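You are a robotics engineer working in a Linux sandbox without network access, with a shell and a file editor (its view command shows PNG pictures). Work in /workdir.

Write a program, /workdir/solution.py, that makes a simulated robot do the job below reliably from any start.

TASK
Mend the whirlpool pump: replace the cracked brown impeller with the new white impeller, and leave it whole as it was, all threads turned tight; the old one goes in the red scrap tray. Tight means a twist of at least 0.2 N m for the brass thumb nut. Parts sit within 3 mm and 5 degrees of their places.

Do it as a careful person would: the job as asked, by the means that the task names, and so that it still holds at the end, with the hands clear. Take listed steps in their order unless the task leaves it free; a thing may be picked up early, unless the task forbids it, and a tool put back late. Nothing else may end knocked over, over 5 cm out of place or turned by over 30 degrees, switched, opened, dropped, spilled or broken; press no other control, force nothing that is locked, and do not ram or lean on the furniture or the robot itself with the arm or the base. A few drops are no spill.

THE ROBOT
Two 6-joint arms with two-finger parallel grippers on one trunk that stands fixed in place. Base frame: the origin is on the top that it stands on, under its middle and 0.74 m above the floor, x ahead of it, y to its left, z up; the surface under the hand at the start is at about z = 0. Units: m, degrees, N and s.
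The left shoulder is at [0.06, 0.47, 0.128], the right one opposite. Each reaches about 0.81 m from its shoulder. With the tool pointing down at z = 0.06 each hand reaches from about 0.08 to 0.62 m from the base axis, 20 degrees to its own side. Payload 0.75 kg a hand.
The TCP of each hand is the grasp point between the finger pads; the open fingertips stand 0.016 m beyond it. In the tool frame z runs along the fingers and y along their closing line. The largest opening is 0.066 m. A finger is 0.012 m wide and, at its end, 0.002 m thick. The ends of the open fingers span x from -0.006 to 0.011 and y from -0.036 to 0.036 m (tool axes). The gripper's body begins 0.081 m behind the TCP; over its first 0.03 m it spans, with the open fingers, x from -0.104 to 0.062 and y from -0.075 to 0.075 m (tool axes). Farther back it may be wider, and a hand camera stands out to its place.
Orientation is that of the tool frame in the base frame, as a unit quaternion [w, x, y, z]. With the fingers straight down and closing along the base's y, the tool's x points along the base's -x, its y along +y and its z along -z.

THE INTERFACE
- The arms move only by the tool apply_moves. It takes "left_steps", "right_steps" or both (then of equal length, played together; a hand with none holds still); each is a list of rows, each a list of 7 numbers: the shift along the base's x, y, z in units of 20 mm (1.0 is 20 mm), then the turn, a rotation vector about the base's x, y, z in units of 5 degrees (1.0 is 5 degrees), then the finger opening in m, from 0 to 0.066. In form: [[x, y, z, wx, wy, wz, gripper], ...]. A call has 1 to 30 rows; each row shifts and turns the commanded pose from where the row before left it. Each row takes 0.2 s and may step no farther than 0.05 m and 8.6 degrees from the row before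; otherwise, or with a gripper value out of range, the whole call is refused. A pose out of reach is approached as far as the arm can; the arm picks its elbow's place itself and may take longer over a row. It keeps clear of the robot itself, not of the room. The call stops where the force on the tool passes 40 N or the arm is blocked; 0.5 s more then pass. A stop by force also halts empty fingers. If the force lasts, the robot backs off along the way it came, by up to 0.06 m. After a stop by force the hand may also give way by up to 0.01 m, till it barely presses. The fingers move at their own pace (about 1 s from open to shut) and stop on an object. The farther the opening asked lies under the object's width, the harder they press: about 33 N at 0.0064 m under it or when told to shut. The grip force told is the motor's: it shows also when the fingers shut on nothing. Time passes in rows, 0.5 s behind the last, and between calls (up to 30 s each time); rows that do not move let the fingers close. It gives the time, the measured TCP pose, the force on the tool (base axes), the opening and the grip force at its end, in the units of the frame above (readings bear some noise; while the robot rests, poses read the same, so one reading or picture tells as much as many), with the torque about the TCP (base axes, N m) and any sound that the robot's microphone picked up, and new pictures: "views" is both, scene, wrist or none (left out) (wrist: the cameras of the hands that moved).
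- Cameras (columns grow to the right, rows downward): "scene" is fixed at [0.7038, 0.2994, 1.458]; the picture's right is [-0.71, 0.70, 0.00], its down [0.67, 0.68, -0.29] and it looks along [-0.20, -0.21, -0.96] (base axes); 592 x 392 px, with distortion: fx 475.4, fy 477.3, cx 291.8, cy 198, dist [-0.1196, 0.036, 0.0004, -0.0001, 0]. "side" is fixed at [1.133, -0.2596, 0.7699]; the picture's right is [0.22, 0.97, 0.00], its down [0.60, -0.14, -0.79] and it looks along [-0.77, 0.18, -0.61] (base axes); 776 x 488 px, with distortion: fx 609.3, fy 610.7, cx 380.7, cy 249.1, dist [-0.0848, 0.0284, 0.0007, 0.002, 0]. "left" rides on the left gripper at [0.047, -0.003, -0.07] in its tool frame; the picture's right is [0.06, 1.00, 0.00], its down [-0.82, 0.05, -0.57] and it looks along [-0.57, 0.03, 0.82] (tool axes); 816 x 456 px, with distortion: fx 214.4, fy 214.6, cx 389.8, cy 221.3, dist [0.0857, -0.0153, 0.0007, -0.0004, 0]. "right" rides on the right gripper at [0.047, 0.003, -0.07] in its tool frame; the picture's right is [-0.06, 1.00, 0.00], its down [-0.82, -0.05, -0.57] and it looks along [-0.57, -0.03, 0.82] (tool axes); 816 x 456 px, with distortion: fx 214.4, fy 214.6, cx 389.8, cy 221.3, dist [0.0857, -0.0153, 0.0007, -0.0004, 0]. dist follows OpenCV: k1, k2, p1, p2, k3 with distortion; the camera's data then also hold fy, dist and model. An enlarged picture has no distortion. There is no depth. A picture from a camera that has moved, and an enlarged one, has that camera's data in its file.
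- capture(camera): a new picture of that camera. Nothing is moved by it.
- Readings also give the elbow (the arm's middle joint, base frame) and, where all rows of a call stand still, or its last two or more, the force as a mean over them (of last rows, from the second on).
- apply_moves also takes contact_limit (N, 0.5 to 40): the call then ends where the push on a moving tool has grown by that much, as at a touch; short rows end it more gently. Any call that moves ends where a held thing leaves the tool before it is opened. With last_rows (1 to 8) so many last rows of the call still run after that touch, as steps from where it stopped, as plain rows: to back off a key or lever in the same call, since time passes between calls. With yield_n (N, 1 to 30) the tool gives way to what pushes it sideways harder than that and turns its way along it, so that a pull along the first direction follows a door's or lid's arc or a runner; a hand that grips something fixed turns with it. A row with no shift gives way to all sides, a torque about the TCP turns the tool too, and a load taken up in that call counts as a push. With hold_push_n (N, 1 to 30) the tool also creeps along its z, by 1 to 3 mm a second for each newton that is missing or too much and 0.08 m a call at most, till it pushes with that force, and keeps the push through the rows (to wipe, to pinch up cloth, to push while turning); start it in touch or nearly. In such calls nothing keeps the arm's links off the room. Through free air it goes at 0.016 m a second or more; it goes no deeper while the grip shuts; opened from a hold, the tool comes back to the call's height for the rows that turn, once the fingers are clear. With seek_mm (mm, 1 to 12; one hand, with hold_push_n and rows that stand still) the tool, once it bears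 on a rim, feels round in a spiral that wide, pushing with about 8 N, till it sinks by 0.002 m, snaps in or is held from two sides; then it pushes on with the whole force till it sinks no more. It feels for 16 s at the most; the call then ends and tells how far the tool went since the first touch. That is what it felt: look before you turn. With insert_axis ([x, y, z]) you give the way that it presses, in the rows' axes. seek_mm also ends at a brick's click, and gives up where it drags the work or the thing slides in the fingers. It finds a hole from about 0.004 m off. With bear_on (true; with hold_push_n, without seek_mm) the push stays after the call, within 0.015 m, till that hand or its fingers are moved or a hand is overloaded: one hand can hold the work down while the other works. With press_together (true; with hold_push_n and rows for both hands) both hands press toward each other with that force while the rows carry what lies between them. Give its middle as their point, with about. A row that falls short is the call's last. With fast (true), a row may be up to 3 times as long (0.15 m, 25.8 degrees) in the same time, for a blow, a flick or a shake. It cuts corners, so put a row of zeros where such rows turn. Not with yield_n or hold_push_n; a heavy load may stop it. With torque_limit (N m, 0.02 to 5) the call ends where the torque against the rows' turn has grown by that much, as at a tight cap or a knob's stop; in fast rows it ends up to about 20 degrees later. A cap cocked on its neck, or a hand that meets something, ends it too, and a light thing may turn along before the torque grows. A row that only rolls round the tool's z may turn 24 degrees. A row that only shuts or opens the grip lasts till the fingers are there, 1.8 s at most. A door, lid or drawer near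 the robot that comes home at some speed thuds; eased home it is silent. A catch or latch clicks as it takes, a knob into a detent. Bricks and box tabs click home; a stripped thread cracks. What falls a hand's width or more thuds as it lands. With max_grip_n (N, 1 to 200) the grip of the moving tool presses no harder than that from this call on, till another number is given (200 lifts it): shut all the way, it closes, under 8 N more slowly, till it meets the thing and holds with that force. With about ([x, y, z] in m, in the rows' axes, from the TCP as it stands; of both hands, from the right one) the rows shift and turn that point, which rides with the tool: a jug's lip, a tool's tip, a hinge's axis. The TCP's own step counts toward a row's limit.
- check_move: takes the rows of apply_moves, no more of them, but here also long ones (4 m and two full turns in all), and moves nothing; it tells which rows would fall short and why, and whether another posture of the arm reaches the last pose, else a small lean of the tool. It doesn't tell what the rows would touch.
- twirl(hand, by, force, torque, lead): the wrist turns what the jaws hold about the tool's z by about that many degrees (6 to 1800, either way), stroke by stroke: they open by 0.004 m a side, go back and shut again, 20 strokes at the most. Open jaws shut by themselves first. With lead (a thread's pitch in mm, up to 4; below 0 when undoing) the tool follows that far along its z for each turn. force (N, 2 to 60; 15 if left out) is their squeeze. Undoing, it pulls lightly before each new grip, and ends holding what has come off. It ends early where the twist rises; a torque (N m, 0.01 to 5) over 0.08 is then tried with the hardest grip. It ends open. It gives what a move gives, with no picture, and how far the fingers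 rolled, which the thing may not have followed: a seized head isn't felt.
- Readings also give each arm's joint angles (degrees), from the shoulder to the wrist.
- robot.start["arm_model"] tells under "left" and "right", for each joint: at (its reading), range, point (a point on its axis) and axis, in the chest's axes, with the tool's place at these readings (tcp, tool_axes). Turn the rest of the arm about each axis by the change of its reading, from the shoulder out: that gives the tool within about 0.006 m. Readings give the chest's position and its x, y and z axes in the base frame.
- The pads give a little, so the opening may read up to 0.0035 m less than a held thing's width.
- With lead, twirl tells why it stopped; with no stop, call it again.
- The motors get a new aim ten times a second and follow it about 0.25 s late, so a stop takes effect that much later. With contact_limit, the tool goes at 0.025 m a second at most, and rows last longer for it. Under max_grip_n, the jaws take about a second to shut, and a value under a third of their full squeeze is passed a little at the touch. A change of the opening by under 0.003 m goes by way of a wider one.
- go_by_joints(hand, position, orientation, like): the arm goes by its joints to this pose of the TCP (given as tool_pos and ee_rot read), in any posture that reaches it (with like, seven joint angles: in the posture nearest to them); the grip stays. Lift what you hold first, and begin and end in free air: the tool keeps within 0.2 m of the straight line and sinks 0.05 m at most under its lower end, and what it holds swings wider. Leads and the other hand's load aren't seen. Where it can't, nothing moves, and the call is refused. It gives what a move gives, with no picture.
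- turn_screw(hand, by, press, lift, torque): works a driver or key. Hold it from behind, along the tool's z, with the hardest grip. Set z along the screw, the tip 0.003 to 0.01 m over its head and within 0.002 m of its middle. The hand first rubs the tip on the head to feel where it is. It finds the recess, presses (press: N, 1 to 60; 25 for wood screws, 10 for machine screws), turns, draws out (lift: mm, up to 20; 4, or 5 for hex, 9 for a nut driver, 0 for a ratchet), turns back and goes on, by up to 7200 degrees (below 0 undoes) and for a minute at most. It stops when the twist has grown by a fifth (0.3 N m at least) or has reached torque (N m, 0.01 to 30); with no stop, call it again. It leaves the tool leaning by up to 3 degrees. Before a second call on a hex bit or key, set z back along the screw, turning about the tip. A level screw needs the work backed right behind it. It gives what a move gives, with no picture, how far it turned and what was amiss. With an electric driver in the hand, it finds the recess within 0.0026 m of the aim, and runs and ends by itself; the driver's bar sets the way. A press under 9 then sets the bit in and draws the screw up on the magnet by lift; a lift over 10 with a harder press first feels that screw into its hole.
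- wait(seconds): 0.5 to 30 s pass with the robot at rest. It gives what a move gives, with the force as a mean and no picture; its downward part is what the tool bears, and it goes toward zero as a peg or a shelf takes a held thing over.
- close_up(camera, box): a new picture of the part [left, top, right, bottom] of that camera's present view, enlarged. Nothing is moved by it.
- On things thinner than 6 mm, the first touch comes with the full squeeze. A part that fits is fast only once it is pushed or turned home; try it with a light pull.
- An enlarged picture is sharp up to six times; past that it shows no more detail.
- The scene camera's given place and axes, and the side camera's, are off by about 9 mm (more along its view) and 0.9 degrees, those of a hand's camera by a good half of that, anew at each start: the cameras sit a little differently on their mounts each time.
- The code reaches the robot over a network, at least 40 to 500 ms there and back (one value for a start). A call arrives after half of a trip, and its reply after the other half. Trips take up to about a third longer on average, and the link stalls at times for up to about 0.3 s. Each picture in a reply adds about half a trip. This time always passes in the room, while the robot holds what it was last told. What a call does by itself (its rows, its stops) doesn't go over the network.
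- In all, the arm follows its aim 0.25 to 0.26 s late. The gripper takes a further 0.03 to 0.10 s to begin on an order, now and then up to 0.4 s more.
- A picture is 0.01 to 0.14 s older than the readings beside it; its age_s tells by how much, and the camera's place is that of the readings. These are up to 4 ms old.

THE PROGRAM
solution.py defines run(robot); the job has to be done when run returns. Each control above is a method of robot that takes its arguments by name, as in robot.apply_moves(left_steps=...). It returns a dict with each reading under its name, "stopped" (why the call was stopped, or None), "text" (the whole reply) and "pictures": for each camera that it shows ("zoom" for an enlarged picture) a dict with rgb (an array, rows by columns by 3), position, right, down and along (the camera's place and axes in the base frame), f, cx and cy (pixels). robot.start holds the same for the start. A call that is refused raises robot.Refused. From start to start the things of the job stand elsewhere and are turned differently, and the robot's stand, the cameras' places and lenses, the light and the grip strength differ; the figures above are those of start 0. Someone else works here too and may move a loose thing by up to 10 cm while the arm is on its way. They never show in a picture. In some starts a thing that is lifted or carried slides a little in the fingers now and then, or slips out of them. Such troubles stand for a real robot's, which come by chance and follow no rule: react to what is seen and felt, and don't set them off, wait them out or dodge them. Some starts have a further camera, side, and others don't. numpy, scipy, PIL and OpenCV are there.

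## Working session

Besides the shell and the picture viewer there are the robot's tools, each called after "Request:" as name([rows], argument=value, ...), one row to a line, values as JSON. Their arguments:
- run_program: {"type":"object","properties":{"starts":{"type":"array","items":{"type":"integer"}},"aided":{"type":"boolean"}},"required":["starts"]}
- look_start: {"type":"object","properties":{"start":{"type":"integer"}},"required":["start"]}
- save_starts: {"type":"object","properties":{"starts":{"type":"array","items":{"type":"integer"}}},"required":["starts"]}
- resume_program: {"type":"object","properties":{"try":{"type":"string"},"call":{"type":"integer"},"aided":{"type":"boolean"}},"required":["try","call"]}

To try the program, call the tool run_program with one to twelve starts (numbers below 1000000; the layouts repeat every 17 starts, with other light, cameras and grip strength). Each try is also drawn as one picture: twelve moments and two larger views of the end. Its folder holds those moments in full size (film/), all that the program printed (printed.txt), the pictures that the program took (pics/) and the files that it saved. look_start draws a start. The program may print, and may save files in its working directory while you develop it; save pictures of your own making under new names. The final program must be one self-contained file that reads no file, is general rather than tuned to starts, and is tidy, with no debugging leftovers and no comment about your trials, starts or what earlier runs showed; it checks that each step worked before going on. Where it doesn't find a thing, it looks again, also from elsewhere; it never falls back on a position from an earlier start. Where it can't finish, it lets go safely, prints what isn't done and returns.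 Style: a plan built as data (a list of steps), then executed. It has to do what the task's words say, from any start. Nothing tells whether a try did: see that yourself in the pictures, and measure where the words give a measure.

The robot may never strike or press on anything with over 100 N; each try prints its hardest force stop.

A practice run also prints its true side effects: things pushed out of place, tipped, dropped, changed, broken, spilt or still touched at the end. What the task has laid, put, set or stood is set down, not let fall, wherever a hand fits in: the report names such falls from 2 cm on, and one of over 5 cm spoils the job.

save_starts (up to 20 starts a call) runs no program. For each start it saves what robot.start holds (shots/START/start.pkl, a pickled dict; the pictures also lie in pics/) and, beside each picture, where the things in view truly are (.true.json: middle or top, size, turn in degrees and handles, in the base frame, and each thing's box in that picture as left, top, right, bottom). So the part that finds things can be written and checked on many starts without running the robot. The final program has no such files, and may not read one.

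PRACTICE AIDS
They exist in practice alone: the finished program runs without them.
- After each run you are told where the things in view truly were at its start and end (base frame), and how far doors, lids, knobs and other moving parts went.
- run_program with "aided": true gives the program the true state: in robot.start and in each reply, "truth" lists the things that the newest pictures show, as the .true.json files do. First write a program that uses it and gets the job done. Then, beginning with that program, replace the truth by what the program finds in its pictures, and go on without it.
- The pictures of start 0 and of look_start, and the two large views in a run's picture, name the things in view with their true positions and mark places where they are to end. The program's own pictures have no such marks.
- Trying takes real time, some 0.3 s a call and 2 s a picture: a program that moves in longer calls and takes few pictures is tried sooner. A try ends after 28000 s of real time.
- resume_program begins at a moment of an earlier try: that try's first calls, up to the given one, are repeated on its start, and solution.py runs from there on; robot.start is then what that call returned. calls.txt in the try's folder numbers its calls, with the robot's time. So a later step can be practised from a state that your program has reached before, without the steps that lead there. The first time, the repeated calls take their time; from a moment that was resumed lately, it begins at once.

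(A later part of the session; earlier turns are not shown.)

```bash
cd /workdir && cat src/a_geom.py src/c_shapes.py src/d_arm.py
```

```text
from contextlib import suppress
from copy import copy
from dataclasses import dataclass
from functools import cached_property, partial
from itertools import product

import cv2
import numpy as np
from scipy.spatial import ConvexHull
from scipy.spatial.transform import Rotation

MM = 0.001
UP = np.array([0.0, 0.0, 1.0])


# ---------------------------------------------------------------- poses

def pose(position=(0, 0, 0), rotation=None):
    """A 4 x 4 pose from a position and a 3 x 3 rotation."""
    matrix = np.eye(4)
    matrix[:3, 3] = position
    if rotation is not None:
        matrix[:3, :3] = rotation
    return matrix


def turn(vector):
    """The rotation matrix of a rotation vector given in degrees."""
    return cv2.Rodrigues(np.radians(np.asarray(vector, float)))[0]


def turn_vector(rotation):
    return Rotation.from_matrix(rotation[:3, :3]).as_rotvec(degrees=True)


def turn_onto(first, second):
    """The shortest rotation from one direction to another."""
    return turn(unit(np.cross(first, second)) * angle_between(first, second))


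def upright(position, yaw=0.0):
    return pose(position, turn([0, 0, yaw]))


def inverse(matrix):
    return pose(-matrix[:3, :3].T @ matrix[:3, 3], matrix[:3, :3].T)


def carry(matrix, points):
    return np.asarray(points) @ matrix[:3, :3].T + matrix[:3, 3]


def yaw_of(matrix):
    return np.degrees(np.arctan2(matrix[1, 0] - matrix[0, 1], matrix[0, 0] + matrix[1, 1]))


def tilt_of(matrix):
    return angle_between(matrix[..., :3, 2], UP)


def shifted(at, shift):
    at = np.array(at)
    at[..., :3, 3] += shift
    return at


def offset(to, start):
    """The shift and the turn (degrees) from one pose to another, as six numbers in the base's axes."""
    return np.concatenate([to[:3, 3] - start[:3, 3], turn_vector(to @ inverse(start))])


def displaced(at, by):
    """The reverse of offset."""
    return pose(at[:3, 3] + by[:3], turn(by[3:]) @ at[:3, :3])


def heading(angle):
    angle = np.radians(angle)
    return np.stack([np.cos(angle), np.sin(angle), np.zeros_like(angle)], -1)


def bearing(vector):
    return np.degrees(np.arctan2(vector[..., 1], vector[..., 0]))


def wrap(angle):
    return (angle + 180) % 360 - 180


def norm(vector):
    return float(np.linalg.norm(vector))


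def lengths(vectors):
    return np.linalg.norm(vectors, axis=-1)


def unit(vectors):
    return vectors / (lengths(vectors)[..., None] + 1e-12)


def angle_between(first, second):
    return np.degrees(np.arccos(np.clip(np.sum(first * second, -1), -1, 1)))


def excess(values):
    return np.maximum(values, 0)


def grid(middle, span, pitch):
    """A level square of points round a middle."""
    ticks = np.arange(-np.ceil(span / pitch), np.ceil(span / pitch) + 1) * pitch
    return middle + np.stack(np.meshgrid(ticks, ticks, [0.0]), -1)[:, :, 0]


def circle(radius, height, count=16):
    return radius * heading(np.arange(count) * 360 / count) + height * UP


def polygon(corners, count):
    """So many points on each side of a closed polygon."""
    corners = np.array(corners, float)
    return np.vstack([np.linspace(a, b, count, endpoint=False) for a, b in zip(corners, np.roll(corners, -1, 0))])


def rectangle(half_x, half_y, height, count=6):
    return polygon([(half_x * i, half_y * j, height) for i, j in ((1, 1), (-1, 1), (-1, -1), (1, -1))], count)




# ---------------------------------------------------------------- the things of the job (lengths in mm)

NUTS = ("the first nut", "the second nut", "the third nut")
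OLD, NEW, LID = "the brown impeller", "the white impeller", "the cover"

DECK = 135 * MM
NUT_TIGHT, NUT_LOOSE, STUD_TIP, SHAFT_TIP = 6 * MM, 12 * MM, 21 * MM, 26 * MM
THREAD = 6 * 360
STUDS = [upright(78 * MM * heading(angle), angle) for angle in (90, -20, 200)]

FLANGE = [Lathe([(93.5, -8.8, "o+"), (93.5, 0, "o+")], facets=24)]
COVER = [
    Lathe([(60, 0, "e-"), (60, 6, "o-"), (52.9, 6, "x"), (52.9, 24.7, "o"), (49.4, 29, "o"), (24.9, 29, "x"),
           (24.9, 64, "o"), (20, 64, "e+")], facets=32),
    Lathe([(13.5, 54, "x"), (13.5, 91.7, "o"), (9, 91.7, "e+")], pose([0, 0, 15.7 * MM], turn([90, 0, 0]))),
    *[Lathe([(13, 0, "o"), (13, 6, "o")], stud, arc=115) for stud in STUDS],
]
RIM = [
    *FLANGE,
    Lathe([(55.3, 0.5, "e-"), (51.45, 0.5, "e+")]),
]
STUD = [Lathe([(3, 0, "e-"), (3, 19.9, "o-"), (1.9, 21, "o-")])]
NUT = [Lathe([(7.35, 0, "e"), (7.35, 24.5, "x"), (13.05, 24.5, "o"), (13.05, 38, "o"), (3.1, 38, "e+")])]
VANE = [Ridge((*start, 12.9), (*end, 12.9), 6, sign) for start, end, sign in (
    ((14.2, -0.2), (24.6, 10.1), -1), ((24.9, 10.6), (29.9, 24.6), -1),
    ((12.4, 1.6), (22.8, 11.9), 1), ((22.5, 11.4), (27.5, 25.4), 1))]
IMPELLER = [
    Lathe([(40, 0.8, "o"), (40, 2.6, "o"), (12, 2.6, "x"), (12, 30.1, "o"), (10.1, 32, "e")], facets=32),
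    *[edge for angle in range(0, 360, 60) for edge in moved(VANE, upright((0, 0, 0), angle))],
]

NUT_BULK = np.array([(0, 0, 13, 38)]) * MM
IMPELLER_BULK = np.array([(0, 0, 40, 11), (0, 0, 12, 32)]) * MM
COVER_BULK = np.array([*[(*stud[:2, 3] / MM, 13, 5) for stud in STUDS], (0, -62, 14, 29), (0, -79, 14, 29),
                       (0, 0, 60, 5), (0, 0, 53, 27), (0, 0, 25, 64)]) * MM

BOARD = pose([0, -29 * MM, 132 * MM], turn([63, 0, 0]))
PUMP_COLOURS = [(circle(68, 0), "dark", True), (circle(86, 0), "dark", True), (circle(112, 0), "dark", False),
                (circle(36, 29), "pale", True)]
IMPELLER_COLOURS = [(np.vstack([circle(34, 5), circle(18, 15, 8)]), "pale", True), (circle(52, 0), "pale", False)]
NUT_COLOURS = [(circle(5, 13, 8), "brass", True), (circle(36, 13), "brass", False)]
TRAY_COLOURS = [(rectangle(71, 61, 28), "red", True), (rectangle(92, 82, 22), "red", False),
                (np.vstack([rectangle(42, 34, 4, 4), circle(20, 4, 8)]), "plain red", True)]
LEAFLET_COLOURS = [(carry(BOARD, rectangle(x * MM, y * MM, 0, 8)) / MM, "paper", inside)
                   for x, y, inside in ((198, 136, True), (150, 90, True), (225, 164, False), (250, 190, False))]


def finger_edges(opening):
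    """The edges of both fingertips as the hand camera sees them, in the tool's frame."""
    edges, y = [], opening / 2 / MM + 0.2
    for side in (-1, 1):
        near, far, back = (7.5, side * y, 16), (-2.3, side * y, 16), (7.5, side * (y + 1.5), 16)
        for start, end, count in ((far, near, 16), ((-12.4, side * (y + 2.6), -14), far, 24),
                                  (near, back, 2), (back, (13.7, side * (y + 14), -14), 24)):
            edges.append(Ridge(start, end, count, -side))
    return edges


def finger_outline(opening, side):
    corners = np.array([[-2.3, 0, 16], [7.5, 0, 16], [7.5, 2, 16], [17, 18, -25], [30, 40, -50], [0, 60, -60],
                        [-19, 3, -50]]) * MM + [0, opening / 2, 0]
    corners *= [1, side, 1]
    return polygon(corners, 7)


@dataclass(eq=False)
class Part:
    """A loose part of the pump, with its frame at the middle of its underside. Lengths are in metres."""

    name: str
    shape: list
    bulk: np.ndarray            # upright drums that hold it: x, y, radius and top
    pinch: float                # the height at which it is gripped
    period: int                 # the turn after which it looks the same, 0 for a round thing
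    seat: np.ndarray            # its place in the pump's frame
    on_pump: np.ndarray = None  # where it is in that frame, as long as it is on the pump
    at: np.ndarray = None
    lost: bool = False
    endwise: bool = False       # whether it lies on its side and is to be gripped by its ends
    thread: float = 0.0         # the degrees that a nut is still to be undone
    tried: tuple = ()           # the facings of the tool with which it could not be taken where it is

    @property
    def radius(self):
        return np.max(lengths(self.bulk[:, :2]) + self.bulk[:, 2])

    @property
    def height(self):
        return self.bulk[-1, 3]

    @property
    def width(self):
        return self.height if self.endwise else 2 * self.bulk[-1, 2]

    @property
    def opening(self):
        return min(self.width + (0.012 if self.endwise else 0.02), 0.066)

    @property
    def rise(self):
        """How far the hand goes up to be well clear of it."""
        return self.height - self.pinch + 0.04

    @property
    def middle(self):
        """The point at which it is gripped. A thing that isn't upright is taken higher, for the fingertips' sake."""
        if self.endwise:
            return carry(self.at, UP * self.height / 2) + UP * 6 * MM
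        return carry(self.at, UP * self.pinch) + UP * MM * np.interp(tilt_of(self.at), (45, 75, 180), (0, 1.5, 5))

    def drums(self):
        """Upright drums that hold it as it stands or lies: x, y, radius and top."""
        if tilt_of(self.at) > 45:
            x, y, z = carry(self.at, UP * self.height / 2)
            return [(x, y, np.hypot(self.radius, self.height / 2), z + self.radius)]
        tops = carry(self.at, self.bulk[:, [0, 1, 3]])
        return list(np.column_stack([tops[:, :2], self.bulk[:, 2], tops[:, 2]]))

    def resting(self, tilt):
        """Its pose when it is tilted about its y axis and touches a level surface, with its centre over the origin."""
        radii, heights = (self.shape[0].points - [0, self.height / 2]).T
        lift = np.max(radii * abs(np.sin(np.radians(tilt))) - heights * np.cos(np.radians(tilt)))
        return pose(UP * lift, turn([0, tilt, 0])) @ pose(-UP * self.height / 2)

    def rests(self):
        """The poses in which it may come to rest over the origin of a level surface, or lean on something there."""
        tilts = [(0, 1), (22, 8)] + [(55, 12), (80, 18), (180, 1)] * (self.shape is NUT)
        return [upright((0, 0, 0), yaw) @ self.resting(tilt) @ upright((0, 0, 0), spin - yaw)
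                for tilt, count in tilts for yaw in np.arange(count) * 360 / count
                for spin in range(0, self.period or 1, 30 if tilt else 12)]

    def grasp(self, tool):
        """Its pose in the frame of a tool that grips it. The pads turn a round part square to themselves."""
        grasp = inverse(tool) @ self.at
        if self.period:
            return grasp
        axis, pivot = grasp[:3, 2], carry(inverse(tool), self.middle)
        grasp = pose(pivot, turn_onto(axis, unit(axis * ((0, 1, 0) if self.endwise else (1, 0, 1))))) @ pose(-pivot) @ grasp
        return grasp @ upright((0, 0, 0), bearing(-grasp[2]) if self.endwise else bearing(grasp[1]) - 90)

    def slack(self, shift, tilt):
        return [shift, shift, shift, tilt, tilt, tilt if self.period else 0.01]


def pump_parts():
    """The parts by name, as they are at the start."""
    nuts = [Part(name, NUT, NUT_BULK, 0.030, 0, shifted(stud, UP * NUT_TIGHT), thread=THREAD + 180)
            for name, stud in zip(NUTS, STUDS)]
    old, new = (Part(name, IMPELLER, IMPELLER_BULK, 0.027, 60, pose(UP * 4 * MM)) for name in (OLD, NEW))
    cover = Part(LID, COVER, COVER_BULK, 0.044, 360, pose())
    for part in (*nuts, old, cover):
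        part.on_pump = part.seat
    return {part.name: part for part in (*nuts, old, new, cover)}


# ---------------------------------------------------------------- the arms

OPEN, SHUT, STROKE_GAP = 0.066, 0.0, 0.038
PADS = 7 * MM
RUN_UP = (0.5, -2.2, -2.4, 1.2, 1.6, 1.2)


class Trouble(Exception):
    """A step did not come out as it should."""

    weight = 1


class Missing(Trouble):
    """A thing was sought all over the table in vain."""

    weight = 4


class NoRoom(Trouble):
    """An arm can't get where it should."""


def grip_pose(point, yaw, lean=0.0):
    """The tool with its pads at a point: fingers down and leaning forward about their closing line, front to yaw."""
    ahead, lean = heading(yaw), np.radians(lean)[..., None]
    left, along = np.cross(UP, ahead), np.sin(lean) * ahead - np.cos(lean) * UP
    columns = np.stack(np.broadcast_arrays(np.cross(left, along), left, along, point - PADS * along), -1)
    return np.concatenate([columns, np.broadcast_to([0, 0, 0, 1], columns.shape[:-2] + (1, 4))], -2)


def grip_of(tool):
    """Point, yaw and lean of a tool pose: the reverse of grip_pose."""
    along, yaw = tool[..., :3, 2], bearing(tool[..., :3, 1]) - 90
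    return tool[..., :3, 3] + PADS * along, yaw, np.degrees(np.arctan2(np.sum(along * heading(yaw), -1), -along[..., 2]))


def rolled(tool, rolls):
    """A tool pose rolled about the fingers by these angles, counterclockwise as seen from the wrist."""
    return tool @ np.array([upright((0, 0, 0), -roll) for roll in rolls])


def between(start, end, length=0.03):
    """Evenly spaced poses on the straight way from start (left out) to end, a row apart."""
    shift, spin = end[:3, 3] - start[:3, 3], turn_vector(end @ inverse(start))
    rolls = norm(shift) < 1e-9 and norm(np.cross(spin, start[:3, 2])) < 1e-6
    count = int(max(1, np.ceil(norm(shift) / length), np.ceil(norm(spin) / (23.5 if rolls else 8.4))))
    return [pose(start[:3, 3] + shift * k / count, turn(spin * k / count) @ start[:3, :3])
            for k in range(1, count + 1)]


def close_up(robot, camera, lens, point, radius):
    """An enlarged picture round a point that is given in the camera's frame."""
    half = np.clip(lens.focal[0] * radius / max(point[2], 0.02), lens.size[1] / 12, lens.size[1] / 2)
    half = half * lens.size / lens.size[1]
    middle = np.clip(lens.project(point), half, lens.size - half)
    box = [int(round(edge)) for edge in (*(middle - half), *(middle + half))]
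    return View(robot.close_up(camera=camera, box=box)["pictures"]["zoom"])


class Arm:
    """One arm with its gripper and its hand camera.

    Poses are given as the tool truly stands. The motors' readings are off from that by a small turn, the twist,
    which is measured from the pump, since that stands upright. An aim is a pose as the motors are told it.
    """

    def __init__(self, robot, side):
        self.robot, self.side = robot, side
        start, model = robot.start, robot.start["arm_model"][side]
        chest = pose(start["chest position"], np.array(start["chest axes"]).T)
        _, self.shoulder, _, elbow, _, wrist, _, tcp = carry(chest, [*model["point"], model["tcp"]])
        self.upper, self.fore, self.palm = norm(elbow - self.shoulder), norm(wrist - elbow), norm(tcp - wrist)
        self.stretch = 0.977 * (self.upper + self.fore)
        self.parking = grip_pose([self.shoulder[0] + 0.24, self.shoulder[1], 0.325], 0.0, 15.0)
        self.twist, self.lag = np.eye(3), np.zeros(6)
        self.load, self.grasp, self.calibrated, self.levelled = None, None, False, False
        self.note(start)
        self.aim, self.opening = self.read, OPEN
        self.lens = View(start["pictures"][side])
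        self.mount = inverse(self.read) @ self.lens.pose

    def note(self, reply):
        w, x, y, z = reply[self.side + "_ee_rot"]
        self.read = pose(reply[self.side + "_tool_pos"], Rotation.from_quat([x, y, z, w]).as_matrix())
        self.width, self.push = reply[self.side + "_width"], reply[self.side + "_force"][2]
        self.torque = -np.dot(reply[self.side + "_wrist_torque"], self.read[:3, 2])
        self.reply = reply

    # ---- where the arm is and what it can reach

    def waist(self, at):
        return turn(UP * bearing(at[:3, 3] - self.shoulder))

    def as_true(self, at):
        return pose(at[:3, 3], self.waist(at) @ self.twist @ self.waist(at).T @ at[:3, :3])

    def as_read(self, at):
        return pose(at[:3, 3], self.waist(at) @ self.twist.T @ self.waist(at).T @ at[:3, :3])

    @property
    def tool(self):
        return self.as_true(self.read)

    @property
    def camera(self):
        return self.tool @ self.mount

    def level(self, at):
        """Corrects the twist by a thing, seen at this pose, that truly stands upright; gives its pose anew."""
        in_tool = inverse(self.tool) @ at
        axis = self.waist(self.read).T @ (self.read @ in_tool)[:3, 2]
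        self.twist, self.levelled = turn_onto(axis, UP), True
        return self.tool @ in_tool

    def skeleton(self, tools):
        """Elbow, wrist and the six joint axes for a stack of tool poses."""
        wrist = tools[..., :3, 3] - self.palm * tools[..., :3, 2]
        span = wrist - self.shoulder
        length = lengths(span)[..., None]
        side = unit(np.cross(UP, span))
        ahead = np.minimum((self.upper ** 2 - self.fore ** 2 + length ** 2) / (2 * length), self.upper)
        elbow = self.shoulder + (ahead * span + np.sqrt(self.upper ** 2 - ahead ** 2) * np.cross(span, side)) / length
        fore = unit(wrist - elbow)
        return elbow, wrist, (UP, side, side, fore, unit(np.cross(fore, tools[..., :3, 2])), tools[..., :3, 2])

    def strain(self, tools):
        """How awkward tool poses are for the arm; infinite where a joint would come near its end."""
        _, wrist, (_, side, _, fore, bend, along) = self.skeleton(tools)
        spare = self.stretch - lengths(wrist - self.shoulder)
        pitch, swivel = angle_between(fore, along), angle_between(bend, side)
        roll = angle_between(bend, tools[..., :3, 1])
        fine = ((spare > -1e-6) & (lengths((wrist - self.shoulder)[..., :2]) > 0.15)
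                & (pitch > 14) & (pitch < 120) & (swivel < 100) & (roll < 166))
        return np.where(fine, 40 * excess(0.04 - spare) + (swivel / 50) ** 2 + (roll / 80) ** 2, np.inf)

    def in_reach(self, tools):
        """The poses, drawn in toward the shoulder as far as the arm's length asks."""
        span = tools[..., :3, 3] - self.palm * tools[..., :3, 2] - self.shoulder
        widest = np.sqrt(excess(self.stretch ** 2 - span[..., 2] ** 2))
        return shifted(tools, -excess(lengths(span[..., :2]) - widest)[..., None] * heading(bearing(span)))

    # ---- moving

    def send(self, moves):
        """Plays aims and finger openings in their order, and keeps track of what the hand holds."""
        rows, last, opening = [], self.aim, self.opening
        for move in moves:
            if np.isscalar(move):
                opening, move = move, last
            for aim in between(last, self.in_reach(move)):
                step = offset(aim, last) / [0.02, 0.02, 0.02, 5, 5, 5]
                rows.append((aim, [*step.tolist(), float(opening)]))
                last = aim
        for first in range(0, len(rows), 30):
            aims, steps = zip(*rows[first:first + 30])
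            self.note(self.robot.apply_moves(**{self.side + "_steps": list(steps)}))
            stopped = self.reply["stopped"] or ""
            self.aim, self.opening = self.read if stopped else aims[-1], steps[-1][-1]
            if self.load:
                part = self.load
                part.at = self.tool @ self.grasp
                if self.width < 0.5 * part.width or "left the tool" in stopped:
                    self.load, part.lost = None, True
                    raise Trouble(f"{part.name} slipped out of the fingers")
            if stopped:
                raise Trouble(f"the {self.side} arm was {stopped}")

    def follow(self, poses):
        self.send([self.as_read(at) for at in poses])

    def rise(self, height):
        self.send(between(self.aim, shifted(self.aim, UP * height), 0.01))

    def press(self, depth, force, step=2.5 * MM):
        """Goes on down by up to depth, till the tool bears on something with this force; tells whether it does."""
        free = self.push
        for _ in range(int(np.ceil(depth / step))):
            self.rise(-step)
            if self.push - free > force or "snap" in self.reply["text"]:
                return True
        return False

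    def pull(self, height, force):
        """Draws the tool up by height, unless it is held back with this force; tells whether it got there."""
        start = self.read[2, 3]
        for _ in range(9):
            self.rise(6 * MM)
            if -self.push > force or self.read[2, 3] - start > height:
                break
        return -self.push <= force

    def leading(self, target):
        """The aim that brings the tool to a target if it lags as it does when it is lowered."""
        return displaced(self.as_read(target), self.lag)

    def note_lag(self, weight=1.0):
        self.lag += weight * (offset(self.aim, self.read) - self.lag)

    def run_up(self, aim):
        """The moves that end at an aim with each joint eased in from the same side as always.

        Friction holds each joint anywhere within a band, so the tool's place depends on where it comes from. The
        sides are those from which the joints come when the tool is lowered.
        """
        elbow, wrist, axes = self.skeleton(aim)
        points, moves = (self.shoulder, self.shoulder, elbow, wrist, wrist, wrist), []
        for share in (1, 1, 0.6, 0.33, 0.16, 0.06, 0):
            back = np.eye(4)
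            for point, axis, angle in zip(points, axes, RUN_UP):
                back = back @ pose(point, turn(axis * angle * share)) @ pose(-point)
            moves.append(back @ aim)
        return moves

    def settle(self, target, tolerance=MM, tries=2):
        """Brings the tool exactly to a pose close by: the lag of one run is taken up in the next."""
        for _ in range(tries):
            self.send(self.run_up(self.leading(target)))
            miss = self.read[:3, 3] - target[:3, 3]
            self.note_lag(1.0 if norm(miss) > 2.5 * MM else 0.6)
            if norm(miss[:2]) < tolerance and abs(miss[2]) < 3 * MM:
                return

    # ---- seeing

    def look(self, point=None, radius=0.03):
        """A picture of the hand camera with the fingers masked; with a point, also an enlarged one round that."""
        self.lens = View(self.robot.capture(camera=self.side)["pictures"][self.side])
        views = [self.lens]
        if point is not None:
            views.append(close_up(self.robot, self.side, self.lens, carry(inverse(self.camera), point), radius))
        for view in views:
            for side in (-1, 1):
                view.hide(carry(inverse(self.mount), finger_outline(self.width, side)))
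        return views

    def mask(self, views, shape, at):
        """Masks a thing at this pose in the pictures."""
        for body in moved(shape, inverse(self.camera) @ at):
            for radius, low, high in body.drums:
                for view in views:
                    view.hide(carry(body.place, np.vstack([circle(radius, low), circle(radius, high)])))

    def fit(self, views, shape, guess, slack):
        """The pose of a shape close to a guess, and the share of its edges that were found."""
        at, share, count = fit_shape(views, shape, inverse(self.camera) @ guess, np.array(slack, float))
        return self.camera @ at, share * min(1.0, count / 30)

    def find(self, views, shape, guesses, span, slack, keep=4):
        """Like fit, for a shape that lies within span of one of the guesses."""
        base = inverse(self.camera)
        at = find_shape(views, shape, base @ np.array(guesses), base, span, np.array(slack, float), 3, keep)
        return self.fit(views, shape, self.camera @ at, slack)

    def calibrate(self):
        """Measures from the fingertips where the hand camera truly sits."""
        self.lens = View(self.robot.capture(camera=self.side)["pictures"][self.side])
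        edges, told = finger_edges(self.width), inverse(self.mount)
        slack = np.array([8, 8, 8, 0.3, 0.3, 0.3])
        guesses = [told @ pose([0, 0, z * MM]) for z in range(-16, 17, 2)]
        at = find_shape([self.lens], edges, guesses, told, 0.016, slack, blur=2, keep=5)
        zoom = close_up(self.robot, self.side, self.lens, carry(at, [0, 0, 0.004]), 0.024)
        at, share, _ = fit_shape([self.lens, zoom], edges, pose(at[:3, 3], told[:3, :3]), slack, (4, 3, 2, 1.5, 1, 1))
        if share > 0.6:
            self.mount, self.calibrated = inverse(at), True
        return share
```

```bash
cd /workdir && cat src/e_room.py src/h_plan.py exp/dev.py
```

```text
# ---------------------------------------------------------------- room for the arms

HAND_BALLS = np.array([(0, -55, -96, 22), (0, -20, -96, 22), (0, 20, -96, 22), (0, 55, -96, 22), (-76, 0, -108, 32),
                       (-90, 0, -95, 18), (-40, 0, -104, 25), (40, 0, -90, 22), (0, 0, -135, 38),
                       (0, 0, -170, 35)]) * MM
FINGER_BALLS = np.array([(2, 1, 12, 4), (1, 5, -8, 9), (0, 8, -35, 16), (0, 10, -62, 20)]) * MM
LINK_RADII = np.array([28, 28, 28, 28, 22, 16, 16, 19, 28, 28, 28, 28, 28, 28, 28]) * MM
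SPINS = np.arange(-165.0, 166, 15)
LEANS, TILTED_LEANS = np.array([0.0, 10, 20, 30, 40, 45, 50]), np.arange(-50.0, 56, 5)
LEAFLET_TOP = 0.265
MAST_FOOT, MAST_AXIS, MAST_RADIUS = 0.08 * UP, unit(np.array([-0.3, 0, 1])), 0.035
WOBBLE, DETOUR = 12, 12


def outside(first, second):
    """The distance from a corner, given the distances from its two faces."""
    return np.hypot(excess(first), excess(second)) + np.minimum(np.maximum(first, second), 0)


class Room:
    """What stands on the table, and the choice of grips, places and routes that keep clear of it."""

    def __init__(self, arms, parts):
        self.arms, self.parts = arms, parts
        self.pump = self.leaflet = self.tray = self.table = self.free = self.edges = None
        self.floor = LEAFLET_TOP

    def place_pump(self, at):
        self.pump = at
        for part in self.parts:
            if part.on_pump is not None:
                part.at = at @ part.on_pump

    def place_part(self, part, at):
        """Notes where a part was seen. One on the pump tells where that is, and a nut how high it is screwed."""
        if part.on_pump is None:
            part.at = at
            return
        shift = carry(at, UP * part.pinch) - part.middle
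        if part.shape is NUT:
            height = np.clip(part.on_pump[2, 3] + shift[2], NUT_TIGHT, NUT_LOOSE + MM)
            shift[2] -= height - part.on_pump[2, 3]
            part.on_pump = shifted(part.seat, UP * (height - NUT_TIGHT))
        self.place_pump(shifted(self.pump, shift))

    def map_table(self, view, camera):
        """Notes for points all over the table how much bare wood lies round each."""
        points = grid(np.array([0.15, 0, 0]), 0.75, 0.01)
        wood, _ = view.read_off(view.tints["wood"], carry(inverse(camera), points))
        wood = cv2.morphologyEx(wood.astype(np.uint8), cv2.MORPH_CLOSE, np.ones((2, 2), np.uint8))
        self.table = points[::3, ::3].reshape(-1, 3)
        self.free = 0.01 * cv2.distanceTransform(wood, cv2.DIST_L2, 5)[::3, ::3].ravel()
        if np.sum(self.free > 0.025) < 20:
            raise Trouble("the scene camera shows no table")
        self.edges = ConvexHull(self.table[self.free > 0.025, :2]).equations

    def on_table(self, spots):
        return np.max(spots[..., :2] @ self.edges[:, :2].T + self.edges[:, 2], -1) < 0.02

    def within_reach(self, spots):
        """Whether spots are on the table, and a hand can look down on them."""
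        reach = np.min([lengths((spots - arm.shoulder)[..., :2]) for arm in self.arms], 0)
        return self.on_table(spots) & (reach > 0.17) & (reach < 0.72)

    def drums(self, *skipped):
        """The obstacles as upright drums: x, y, radius and top. The feet of the robot's mast and arms come first."""
        drums = [(0, 0, 0.05, 0.12), *[(*arm.shoulder[:2], 0.11, 0.12) for arm in self.arms]]
        if self.pump is not None:
            x, y, deck = self.pump[:3, 3]
            drums += [(x, y, 0.093, deck - 3 * MM)]
            drums += [(x, y, 0.022, 0.015) for x, y, _ in carry(self.pump, rectangle(0.07, 0.07, 0, 4))]
            drums += [(*(self.pump @ stud)[:2, 3], 3 * MM, deck + STUD_TIP) for stud in STUDS]
        if self.tray is not None:
            drums += [(x, y, 0.008, 0.03) for x, y, _ in carry(self.tray, rectangle(0.074, 0.064, 0, 6))]
        for part in self.parts:
            if part.at is not None and not part.lost and part not in skipped:
                drums += part.drums()
        return np.array(drums)

    def clearance(self, arm, tools, opening, part=None, laden=False):
        """How far the arm keeps from all but the part, at each of these poses; if laden, with its load."""
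        finger = FINGER_BALLS + [0, opening / 2, 0, 0]
        balls = [HAND_BALLS, finger, finger * [1, -1, 1, 1]]
        if laden:
            rim = carry(arm.grasp, circle(arm.load.radius - 0.01, 0.01, 8))
            balls.append(np.column_stack([rim, np.full(8, 0.01)]))
        balls = np.vstack(balls)
        hand = tools[..., None, :3, 3] + balls[:, :3] @ np.swapaxes(tools[..., :3, :3], -1, -2)
        elbow, wrist, _ = arm.skeleton(tools)
        links = [wrist + (elbow - wrist) * k for k in np.linspace(0, 1, 11)]
        links += [elbow + (arm.shoulder - elbow) * k for k in (0.1, 0.2, 0.3, 0.4)]
        centres = np.concatenate([hand, np.stack(links, -2)], -2)
        drums = self.drums(part, arm.load)
        gaps = outside(lengths(centres[..., None, :2] - drums[:, :2]) - drums[:, 2], centres[..., 2:] - drums[:, 3])
        gaps = np.minimum(gaps.min(-1), lengths(np.cross(centres - MAST_FOOT, MAST_AXIS)) - MAST_RADIUS)
        if self.leaflet is not None:
            x, y, z = np.moveaxis(carry(inverse(self.leaflet), centres), -1, 0)
            front, back = -0.89 * (y + 0.0965) + 0.455 * z, 0.977 * (y - 0.0965) + 0.212 * z
            across = np.where(z > LEAFLET_TOP, np.hypot(y - 0.039, z - LEAFLET_TOP), np.maximum(front, back))
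            gaps = np.minimum(gaps, outside(np.abs(x) - 0.21, across) - 0.008)
        gaps = gaps - np.concatenate([balls[:, 3], LINK_RADII])
        return np.minimum(gaps.min(-1), (hand[..., 2] - balls[:, 3] + 0.005 * (balls[:, 2] > 0)).min(-1) - self.floor)

    def costs(self, arm, tools, opening, rise=0.0, part=None, extra=0.0):
        """What it costs to work at these poses and rise from them; infinite where that can't be done."""
        ends = np.stack([tools, shifted(tools, UP * rise)])
        costs = extra + arm.strain(ends).max(0) + tilt_of(-tools) / 10
        order = np.argsort(costs)
        judged, costs[order[300:]] = order[:300], np.inf
        gaps = self.clearance(arm, ends[:, judged], opening, part).min(0)
        costs[judged] += np.where(gaps > 0, np.interp(gaps, (0, 0.007, 0.025), (22, 1.8, 0)), np.inf)
        return costs

    def spots(self, part, tilts=(0,)):
        """The poses with these tilts at which a part can be laid on the free table, and what speaks against each.

        To stand up a part that is laid tilted, a hand needs more room round it and the middle of its reach.
        """
        drums = self.drums(part)
        taken = (lengths(self.table[:, None, :2] - drums[:, :2]) - drums[:, 2]).min(1)
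        spare = np.minimum(self.free, taken) - part.radius
        extra = 5 * lengths((self.table - self.pump[:3, 3])[:, :2]) + 40 * excess(0.08 - spare)
        if any(tilts):
            reach = np.min([lengths((self.table - arm.shoulder)[:, :2]) for arm in self.arms], 0)
            extra += 10 + tilts[0] / 6 + 60 * excess(0.15 - spare) + 40 * excess(np.abs(reach - 0.37) - 0.06)
        chosen = np.flatnonzero(spare > 0.025)
        chosen = chosen[np.argsort(extra[chosen])[:400 // len(tilts)]]
        turned = [upright((0, 0, 0), yaw) @ part.resting(tilt) for yaw in range(0, 360, 30) for tilt in tilts]
        goals = shifted(np.tile(turned, (len(chosen), 1, 1, 1)), self.table[chosen, None])
        return goals.reshape(-1, 4, 4), np.repeat(extra[chosen], len(turned))

    def ways_aside(self, part):
        """The sets of goals at which a part may be laid aside.

        A nut that can't be stood up at once is laid on its side, left to tip over onto that, or put on its head.
        """
        ways = ((0,), (84, -84), (115, -115), (180,))[part.endwise:4 if part.shape is NUT else 1]
        return [self.spots(part, tilts) for tilts in ways]

    def seats(self, part):
        """The poses in which a part sits in its place on the pump, and what speaks against each."""
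        goals = [self.pump @ part.seat @ upright((0, 0, 0), yaw) for yaw in range(0, 360, part.period or 15)]
        return np.array(goals), np.zeros(len(goals))

    def in_tray(self):
        """The poses in which an impeller lies about in the middle of the red tray, and what speaks against each."""
        spots = grid(UP * 4 * MM, 0.012, 0.012).reshape(-1, 3)
        goals = [self.tray @ upright(spot, yaw) for spot in spots for yaw in range(0, 360, 20)]
        return np.array(goals), np.repeat(150 * lengths(spots[:, :2]), 18)

    def best_goal(self, arm, part, grasp, goals):
        """The cost and the pose of the goal that an arm serves best with a part in this grasp.

        On the pump, the hand camera has to see enough of it: it must not look back, and better not outward.
        """
        poses, extra = goals
        if not len(poses):
            return np.inf, None
        tools = poses @ inverse(grasp)
        if poses[0, 2, 3] > DECK / 2:
            _, yaws, leans = grip_of(tools)
            outward = np.sum(heading(yaws) * (poses - self.pump)[:, :3, 3], 1) / norm(STUDS[0][:3, 3])
            extra = np.where(leans < -12, np.inf, extra + 3 * excess(outward) ** 2)
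        costs = self.costs(arm, tools, part.opening, part.rise, part, extra)
        return costs.min(), poses[costs.argmin()]

    def best_grip(self, part, goals, at_work):
        """The cost, the arm and its tool's facing with which a part is best taken up to reach one of the goals.

        Where that can't be done well at once, it is taken up to be laid aside. A facing is the tool's pose for a grip
        at the origin.
        """
        options, axis, tilted = [], part.at[:3, 2], tilt_of(part.at) > 15
        middle = part.middle + UP * excess(0.012 - part.middle[2])
        for arm in self.arms:
            yaws = np.append(bearing(middle - arm.shoulder) + SPINS, bearing(axis) + np.arange(0, 360 * tilted, 90))
            facings = grip_pose(np.zeros(3), yaws[:, None], TILTED_LEANS if tilted else LEANS).reshape(-1, 4, 4)
            askew = np.abs(facings[:, :3, 1] @ axis) * tilted
            askew = np.sqrt(excess(1 - askew ** 2)) if part.endwise else askew
            extra = np.where(askew < 0.72, 15 * askew + 120 * askew ** 2, np.inf) + 0.7 * (arm is not at_work)
            for failed in part.tried:
                extra += 30 * excess(1 - lengths((facings - failed).reshape(-1, 16)))
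            costs = self.costs(arm, shifted(facings, middle), part.opening, part.rise, part, extra)
            options += [(cost, arm, facing) for cost, facing in zip(costs, facings) if np.isfinite(cost)]
        best = np.inf, None, None
        for detour, way in [(0, goals), *[(DETOUR, way) for way in self.ways_aside(part)]]:
            for cost, arm, facing in sorted(options, key=lambda option: option[0]):
                if cost + detour + way[1].min(initial=np.inf) < best[0]:
                    cost += detour + self.best_goal(arm, part, part.grasp(shifted(facing, part.middle)), way)[0]
                    best = min(best, (cost, arm, facing), key=lambda option: option[0])
        return best

    def stance(self, nut):
        """The arm, its tool's facing and the range of rolls from that with which a nut is turned in the least time.

        Where the hand has to lean to reach the nut, it wobbles as it rolls, and that limits the range.
        """
        options, point, rolls = [], carry(self.pump @ nut.seat, UP * (nut.pinch + 3 * MM)), np.arange(-160.0, 161, 5)
        for arm, lean in product(self.arms, np.arange(0, 31, 2.5)):
            facing = grip_pose(np.zeros(3), bearing(point - arm.shoulder), lean)
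            tools = shifted(rolled(facing, rolls), point)
            wobble = np.abs(angle_between(tools[:, :3, 1], UP) - 90)
            costs = self.costs(arm, tools, STROKE_GAP, 0.036, nut, np.where(wobble < WOBBLE, lean / 2, np.inf))
            for count in range(7, len(rolls) + 1):
                means = np.lib.stride_tricks.sliding_window_view(costs, count).mean(1)
                first = means.argmin()
                seconds = 2400 * 4.0 / (5 * count - 5) + 7 * means[first]
                options.append((seconds, arm, facing, rolls[first], rolls[first + count - 1]))
        cost, *stance = min(options, key=lambda option: option[0])
        if not np.isfinite(cost):
            raise Trouble(f"no arm has room to turn {nut.name}")
        return stance

    def vantage(self, arms, point, places, at_work=None):
        """The best arm and pose among those that bring a point to one of these places in the tool's frame."""
        options = []
        for arm in arms:
            tools = grip_pose(np.zeros(3), (bearing(point - arm.shoulder) + SPINS)[:, None], LEANS).reshape(-1, 4, 4)
            tools[:, :3, 3] = point
            tools = np.concatenate([tools @ pose(-np.array(place)) for place in places])
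            costs = self.costs(arm, tools, OPEN)
            options.append((costs.min() + 4 * (arm is not at_work), arm, tools[costs.argmin()]))
        cost, arm, tool = min(options, key=lambda option: option[0])
        if not np.isfinite(cost):
            raise NoRoom("no arm has room to look there")
        return arm, tool

    def route(self, arm, goal):
        """Poses that lead from the arm's aim to a goal: up, round the shoulder, and down again."""
        def polar(tool):
            point, yaw, lean = grip_of(tool)
            span = point - arm.shoulder
            return np.array([norm(span[:2]), bearing(span), point[2], wrap(yaw - bearing(span)), lean])

        def poses(states):
            radius, waist, height, spin, lean = np.moveaxis(states, -1, 0)
            points = arm.shoulder * [1, 1, 0] + radius[..., None] * heading(waist) + height[..., None] * UP
            return arm.in_reach(grip_pose(points, waist + spin, lean))

        def via(end, radius, height, spin, lean):
            return [min(end[0], radius), end[1], max(end[2], height), end[3] * spin, max(end[4], lean)]

        start, end = polar(arm.as_true(arm.aim)), polar(goal)
        corners = np.array([[start, via(start, *choice), via(end, *choice), end] for choice in product(
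            (1.0, 0.42, 0.34, 0.26), np.arange(0.15, 0.44, 0.035), (1, 0), (-90, 15, 35))])
        legs = np.diff(corners, axis=1)
        rows = np.max([np.hypot(np.hypot(legs[..., 0], legs[..., 2]), np.radians(legs[..., 1]) * corners[:, 1:, 0]) / 0.028,
                       np.hypot(np.abs(legs[..., 1] + legs[..., 3]), legs[..., 4]) / 8], 0)
        tools = poses(corners[:, :3, None] + legs[:, :, None] * np.linspace(0, 1, 13)[:, None])
        gaps = self.clearance(arm, shifted(tools, -0.012 * UP), arm.opening, laden=arm.load is not None)
        ends = min(gaps[0, 0, 0], gaps[0, -1, -1], 0.0)
        blocked = (gaps < ends - 0.004) | (np.isinf(arm.strain(tools)) & np.isfinite(arm.strain(tools[0, 0, 0])))
        costs = np.sum((rows + 1) * (1 + 8 * np.mean(excess(1 - gaps / 0.04) ** 2, 2) + 1000 * blocked.mean(2)), 1)
        best = costs.argmin()
        if blocked[best].sum() > 2:
            raise NoRoom(f"the {arm.side} arm finds no free way")
        route = []
        for corner, leg, count in zip(corners[best], legs[best], np.ceil(rows[best]).astype(int)):
            if count:
                route += list(poses(corner + leg * np.minimum(np.arange(1, count + 2) / count, 1)[:, None]))
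        return route[:-1] + [goal]


# ---------------------------------------------------------------- the plan

PLAN = [
    ("find the pump and the things round it", Job.find_pump),
    *[(f"unscrew {nut} and lay it aside", Job.lay_aside, nut) for nut in NUTS],
    ("lift the cover off and lay it aside", Job.lay_aside, LID),
    ("pull the brown impeller off and put it in the red tray", Job.scrap, OLD),
    ("push the white impeller onto the shaft", Job.fit_impeller, NEW),
    ("put the cover back", Job.fit_cover, LID),
    *[(f"screw {nut} on tight", Job.screw_on, nut) for nut in NUTS],
    ("take the hands away", Job.withdraw),
]
PATIENCE = 10


def attempt(job, action, *arguments):
    """Takes one action; gives the weight of the trouble that it ran into, 0 if it worked."""
    try:
        action(job, *arguments)
    except (Trouble, job.robot.Refused) as trouble:
        print(f"  {trouble}")
        return getattr(trouble, "weight", 1)
    return 0


def carry_out(job, *step):
    """Takes a step, and after a trouble takes it up again; tells whether it got done."""
    patience = PATIENCE
    while patience > 0:
        trouble = attempt(job, *step)
        if not trouble:
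            return True
        patience -= trouble + attempt(job, Job.recover)
    return False


def run(robot):
    job = Job(robot)
    for number, (title, *step) in enumerate(PLAN):
        print(title)
        if not carry_out(job, *step):
            carry_out(job, Job.give_up)
            print("Not done:", "; ".join(title for title, *_ in PLAN[number:]))
            return
    print("The pump is mended.")


# ---- development logging (not part of the final program)
import pickle,time
np.set_printoptions(precision=4,suppress=True,linewidth=200)
T0=time.time();REC=[];LOG=[];NOW={'p':0,'t':0,'n':0,'depth':0}
def mm(v): return ' '.join(f'{x*1000:.1f}' for x in v)
def ps(at): return f"[{mm(at[:3,3])}] y{yaw_of(at):.1f} ax({np.degrees(np.arcsin(at[0,2])):.1f},{np.degrees(np.arcsin(at[1,2])):.1f})"+(' DOWN' if at[2,2]<0 else '')
def say(*a): LOG.append(f"{NOW['n']:4d} {NOW['t']:6.1f} "+' '*NOW['depth']+' '.join(map(str,a)))
class Proxy:
    def __init__(s,robot): s.r=robot;s.start=robot.start;s.Refused=robot.Refused
    def __getattr__(s,k):
        f=getattr(s.r,k)
        def g(**kw):
            if NOW['t']>3600 or time.time()-T0>4800: raise SystemError('too long')
            NOW['n']+=1;r=f(**kw);NOW['t']=r.get('time_s',NOW['t'])
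            for p in (r.get('pictures') or {}).values(): p['call']=NOW['p'];NOW['p']+=1
            if k=='capture' and r.get('truth'):
                T=[f"{t['name'].split()[-1][:4]} {mm(t['centre']).replace('.0','')} y{t['yaw']:.0f} t{t['tilt']:.0f}" for t in r['truth'] if 'yaw' in t and 'tilt' in t]
                new=[t for t in T if t not in NOW.setdefault('T',[])];NOW['T']=(NOW['T']+new)[-14:]
                if new: say('TRUTH',' | '.join(new))
            return r
        return g
_vi=View.__init__
def vi(s,p): _vi(s,p);s.call=p.get('call')
View.__init__=vi
_note=Arm.note
def note(a,r):
    _note(a,r);a.fresh=True
Arm.note=note
_send=Arm.send
def send(a,moves,*k):
    try: return _send(a,moves,*k)
    finally:
        r=a.reply;_,y,l=grip_of(a.tool);h=[x for x in r['text'].split('\n') if 'heard' in x]
        say(f">{a.side[0]} {len(moves)} p[{mm(a.read[:3,3])}] y{y:.0f} l{l:.0f} lag[{mm((a.read-a.aim)[:3,3])}] {turn_vector(a.read@inverse(a.aim)).round(1)} w{a.width*1000:.1f} g{r[a.side+'_grasp_force']:.0f} F{r[a.side+'_force']} T{a.torque:.2f}",(r['stopped'] or '')[:90],*h)
Arm.send=send
def plain(shape): return [('L',b.profile,b.place,b.facets,b.arc) if isinstance(b,Lathe) else ('R',b.ends,b.count,b.sign) for b in shape]
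def tag(shape): return 'nut' if shape is NUT else 'imp' if shape is IMPELLER else 'cov' if shape is COVER else f'pump{len(shape)}'
_fit=Arm.fit
def fit(a,views,shape,guess,slack):
    at,share=_fit(a,views,shape,guess,slack)
    REC.append(dict(n=NOW['n'],tag=tag(shape),views=[(v.call,cv2.imencode('.png',v.hidden)[1]) for v in views],shape=plain(shape),camera=a.camera,guess=guess,slack=slack,at=at,share=share,tool=a.tool,width=a.width))
    say(f"#{len(REC)-1} {tag(shape)} {share:.2f} {ps(at)}");return at,share
Arm.fit=fit
_sp=search_pattern
def search_pattern(view,camera,pattern,*a):
    r=_sp(view,camera,pattern,*a);say('pattern',pattern[0][1],len(pattern),f'{r[0]:.2f}',ps(r[1]));return r
def show(x):
    if isinstance(x,Part): return x.name[4:]
    if isinstance(x,Arm): return x.side
    if isinstance(x,np.ndarray): return ps(x) if x.shape==(4,4) else ''
    if isinstance(x,(float,np.floating)): return f'{x:.4g}'
    if isinstance(x,(list,tuple)): return '('+' '.join(show(y) for y in x[:5])+')'
    return str(x) if isinstance(x,(int,str,bool,np.bool_)) else ''
def spy(cls,name,enter=True,result=False):
    f=getattr(cls,name)
    def g(s,*a,**k):
        if enter: say(name.upper(),*[show(x) for x in a if not isinstance(x,(list,tuple))]);NOW['depth']+=1
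        try: r=f(s,*a,**k)
        except Trouble as e:
            if not hasattr(e,'said'): e.said=1;say('!!TROUBLE',e);print(f"   (call {NOW['n']}, t {NOW['t']})")
            raise
        finally: NOW['depth']-=enter
        if result and r is not None: say('=',name,show(r))
        return r
    setattr(cls,name,g)
for n in 'survey find_pump overlook lay_aside scrap fit_impeller fit_cover screw_on withdraw pick preview inspect see_tray set_aside put_down slip_on align check_seat set_round unscrew tighten recover give_up locate let_go'.split():
    if hasattr(Job,n): spy(Job,n)
for n in ('see_pump','gauge'): spy(Job,n,False,True)
for n in ('stance','best_grip'): spy(Room,n,False,True)
_bg=Room.best_grip
def bg(s,part,*a):
    r=_bg(s,part,*a)
    if r[1] and tilt_of(part.at)>15: say('  tilt',round(tilt_of(part.at)),'endwise',part.endwise,'yaw/lean',np.round(grip_of(r[2])[1:]),'gap',round(1000*s.clearance(r[1],shifted(r[2],part.middle),part.opening,part)))
    return r
Room.best_grip=bg
spy(Strokes,'draw_tight',True,True);spy(Strokes,'loosen');spy(Strokes,'run_home',True,True);spy(Job,'changes',True,False);spy(Arm,'calibrate',False,True)
_lv=Arm.level
def lv(a,at):
    r=_lv(a,at);say('twist',turn_vector(a.twist).round(1));return r
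Arm.level=lv
_run=run
def run(robot):
    t=time.time()
    try: _run(Proxy(robot))
    except SystemError as e: print(e)
    finally:
        open('log.txt','w').write('\n'.join(LOG)+'\n');pickle.dump(REC,open('rec.pkl','wb'));print('sim',NOW['t'],'real',round(time.time()-t),'cpu',round(time.process_time()))
```

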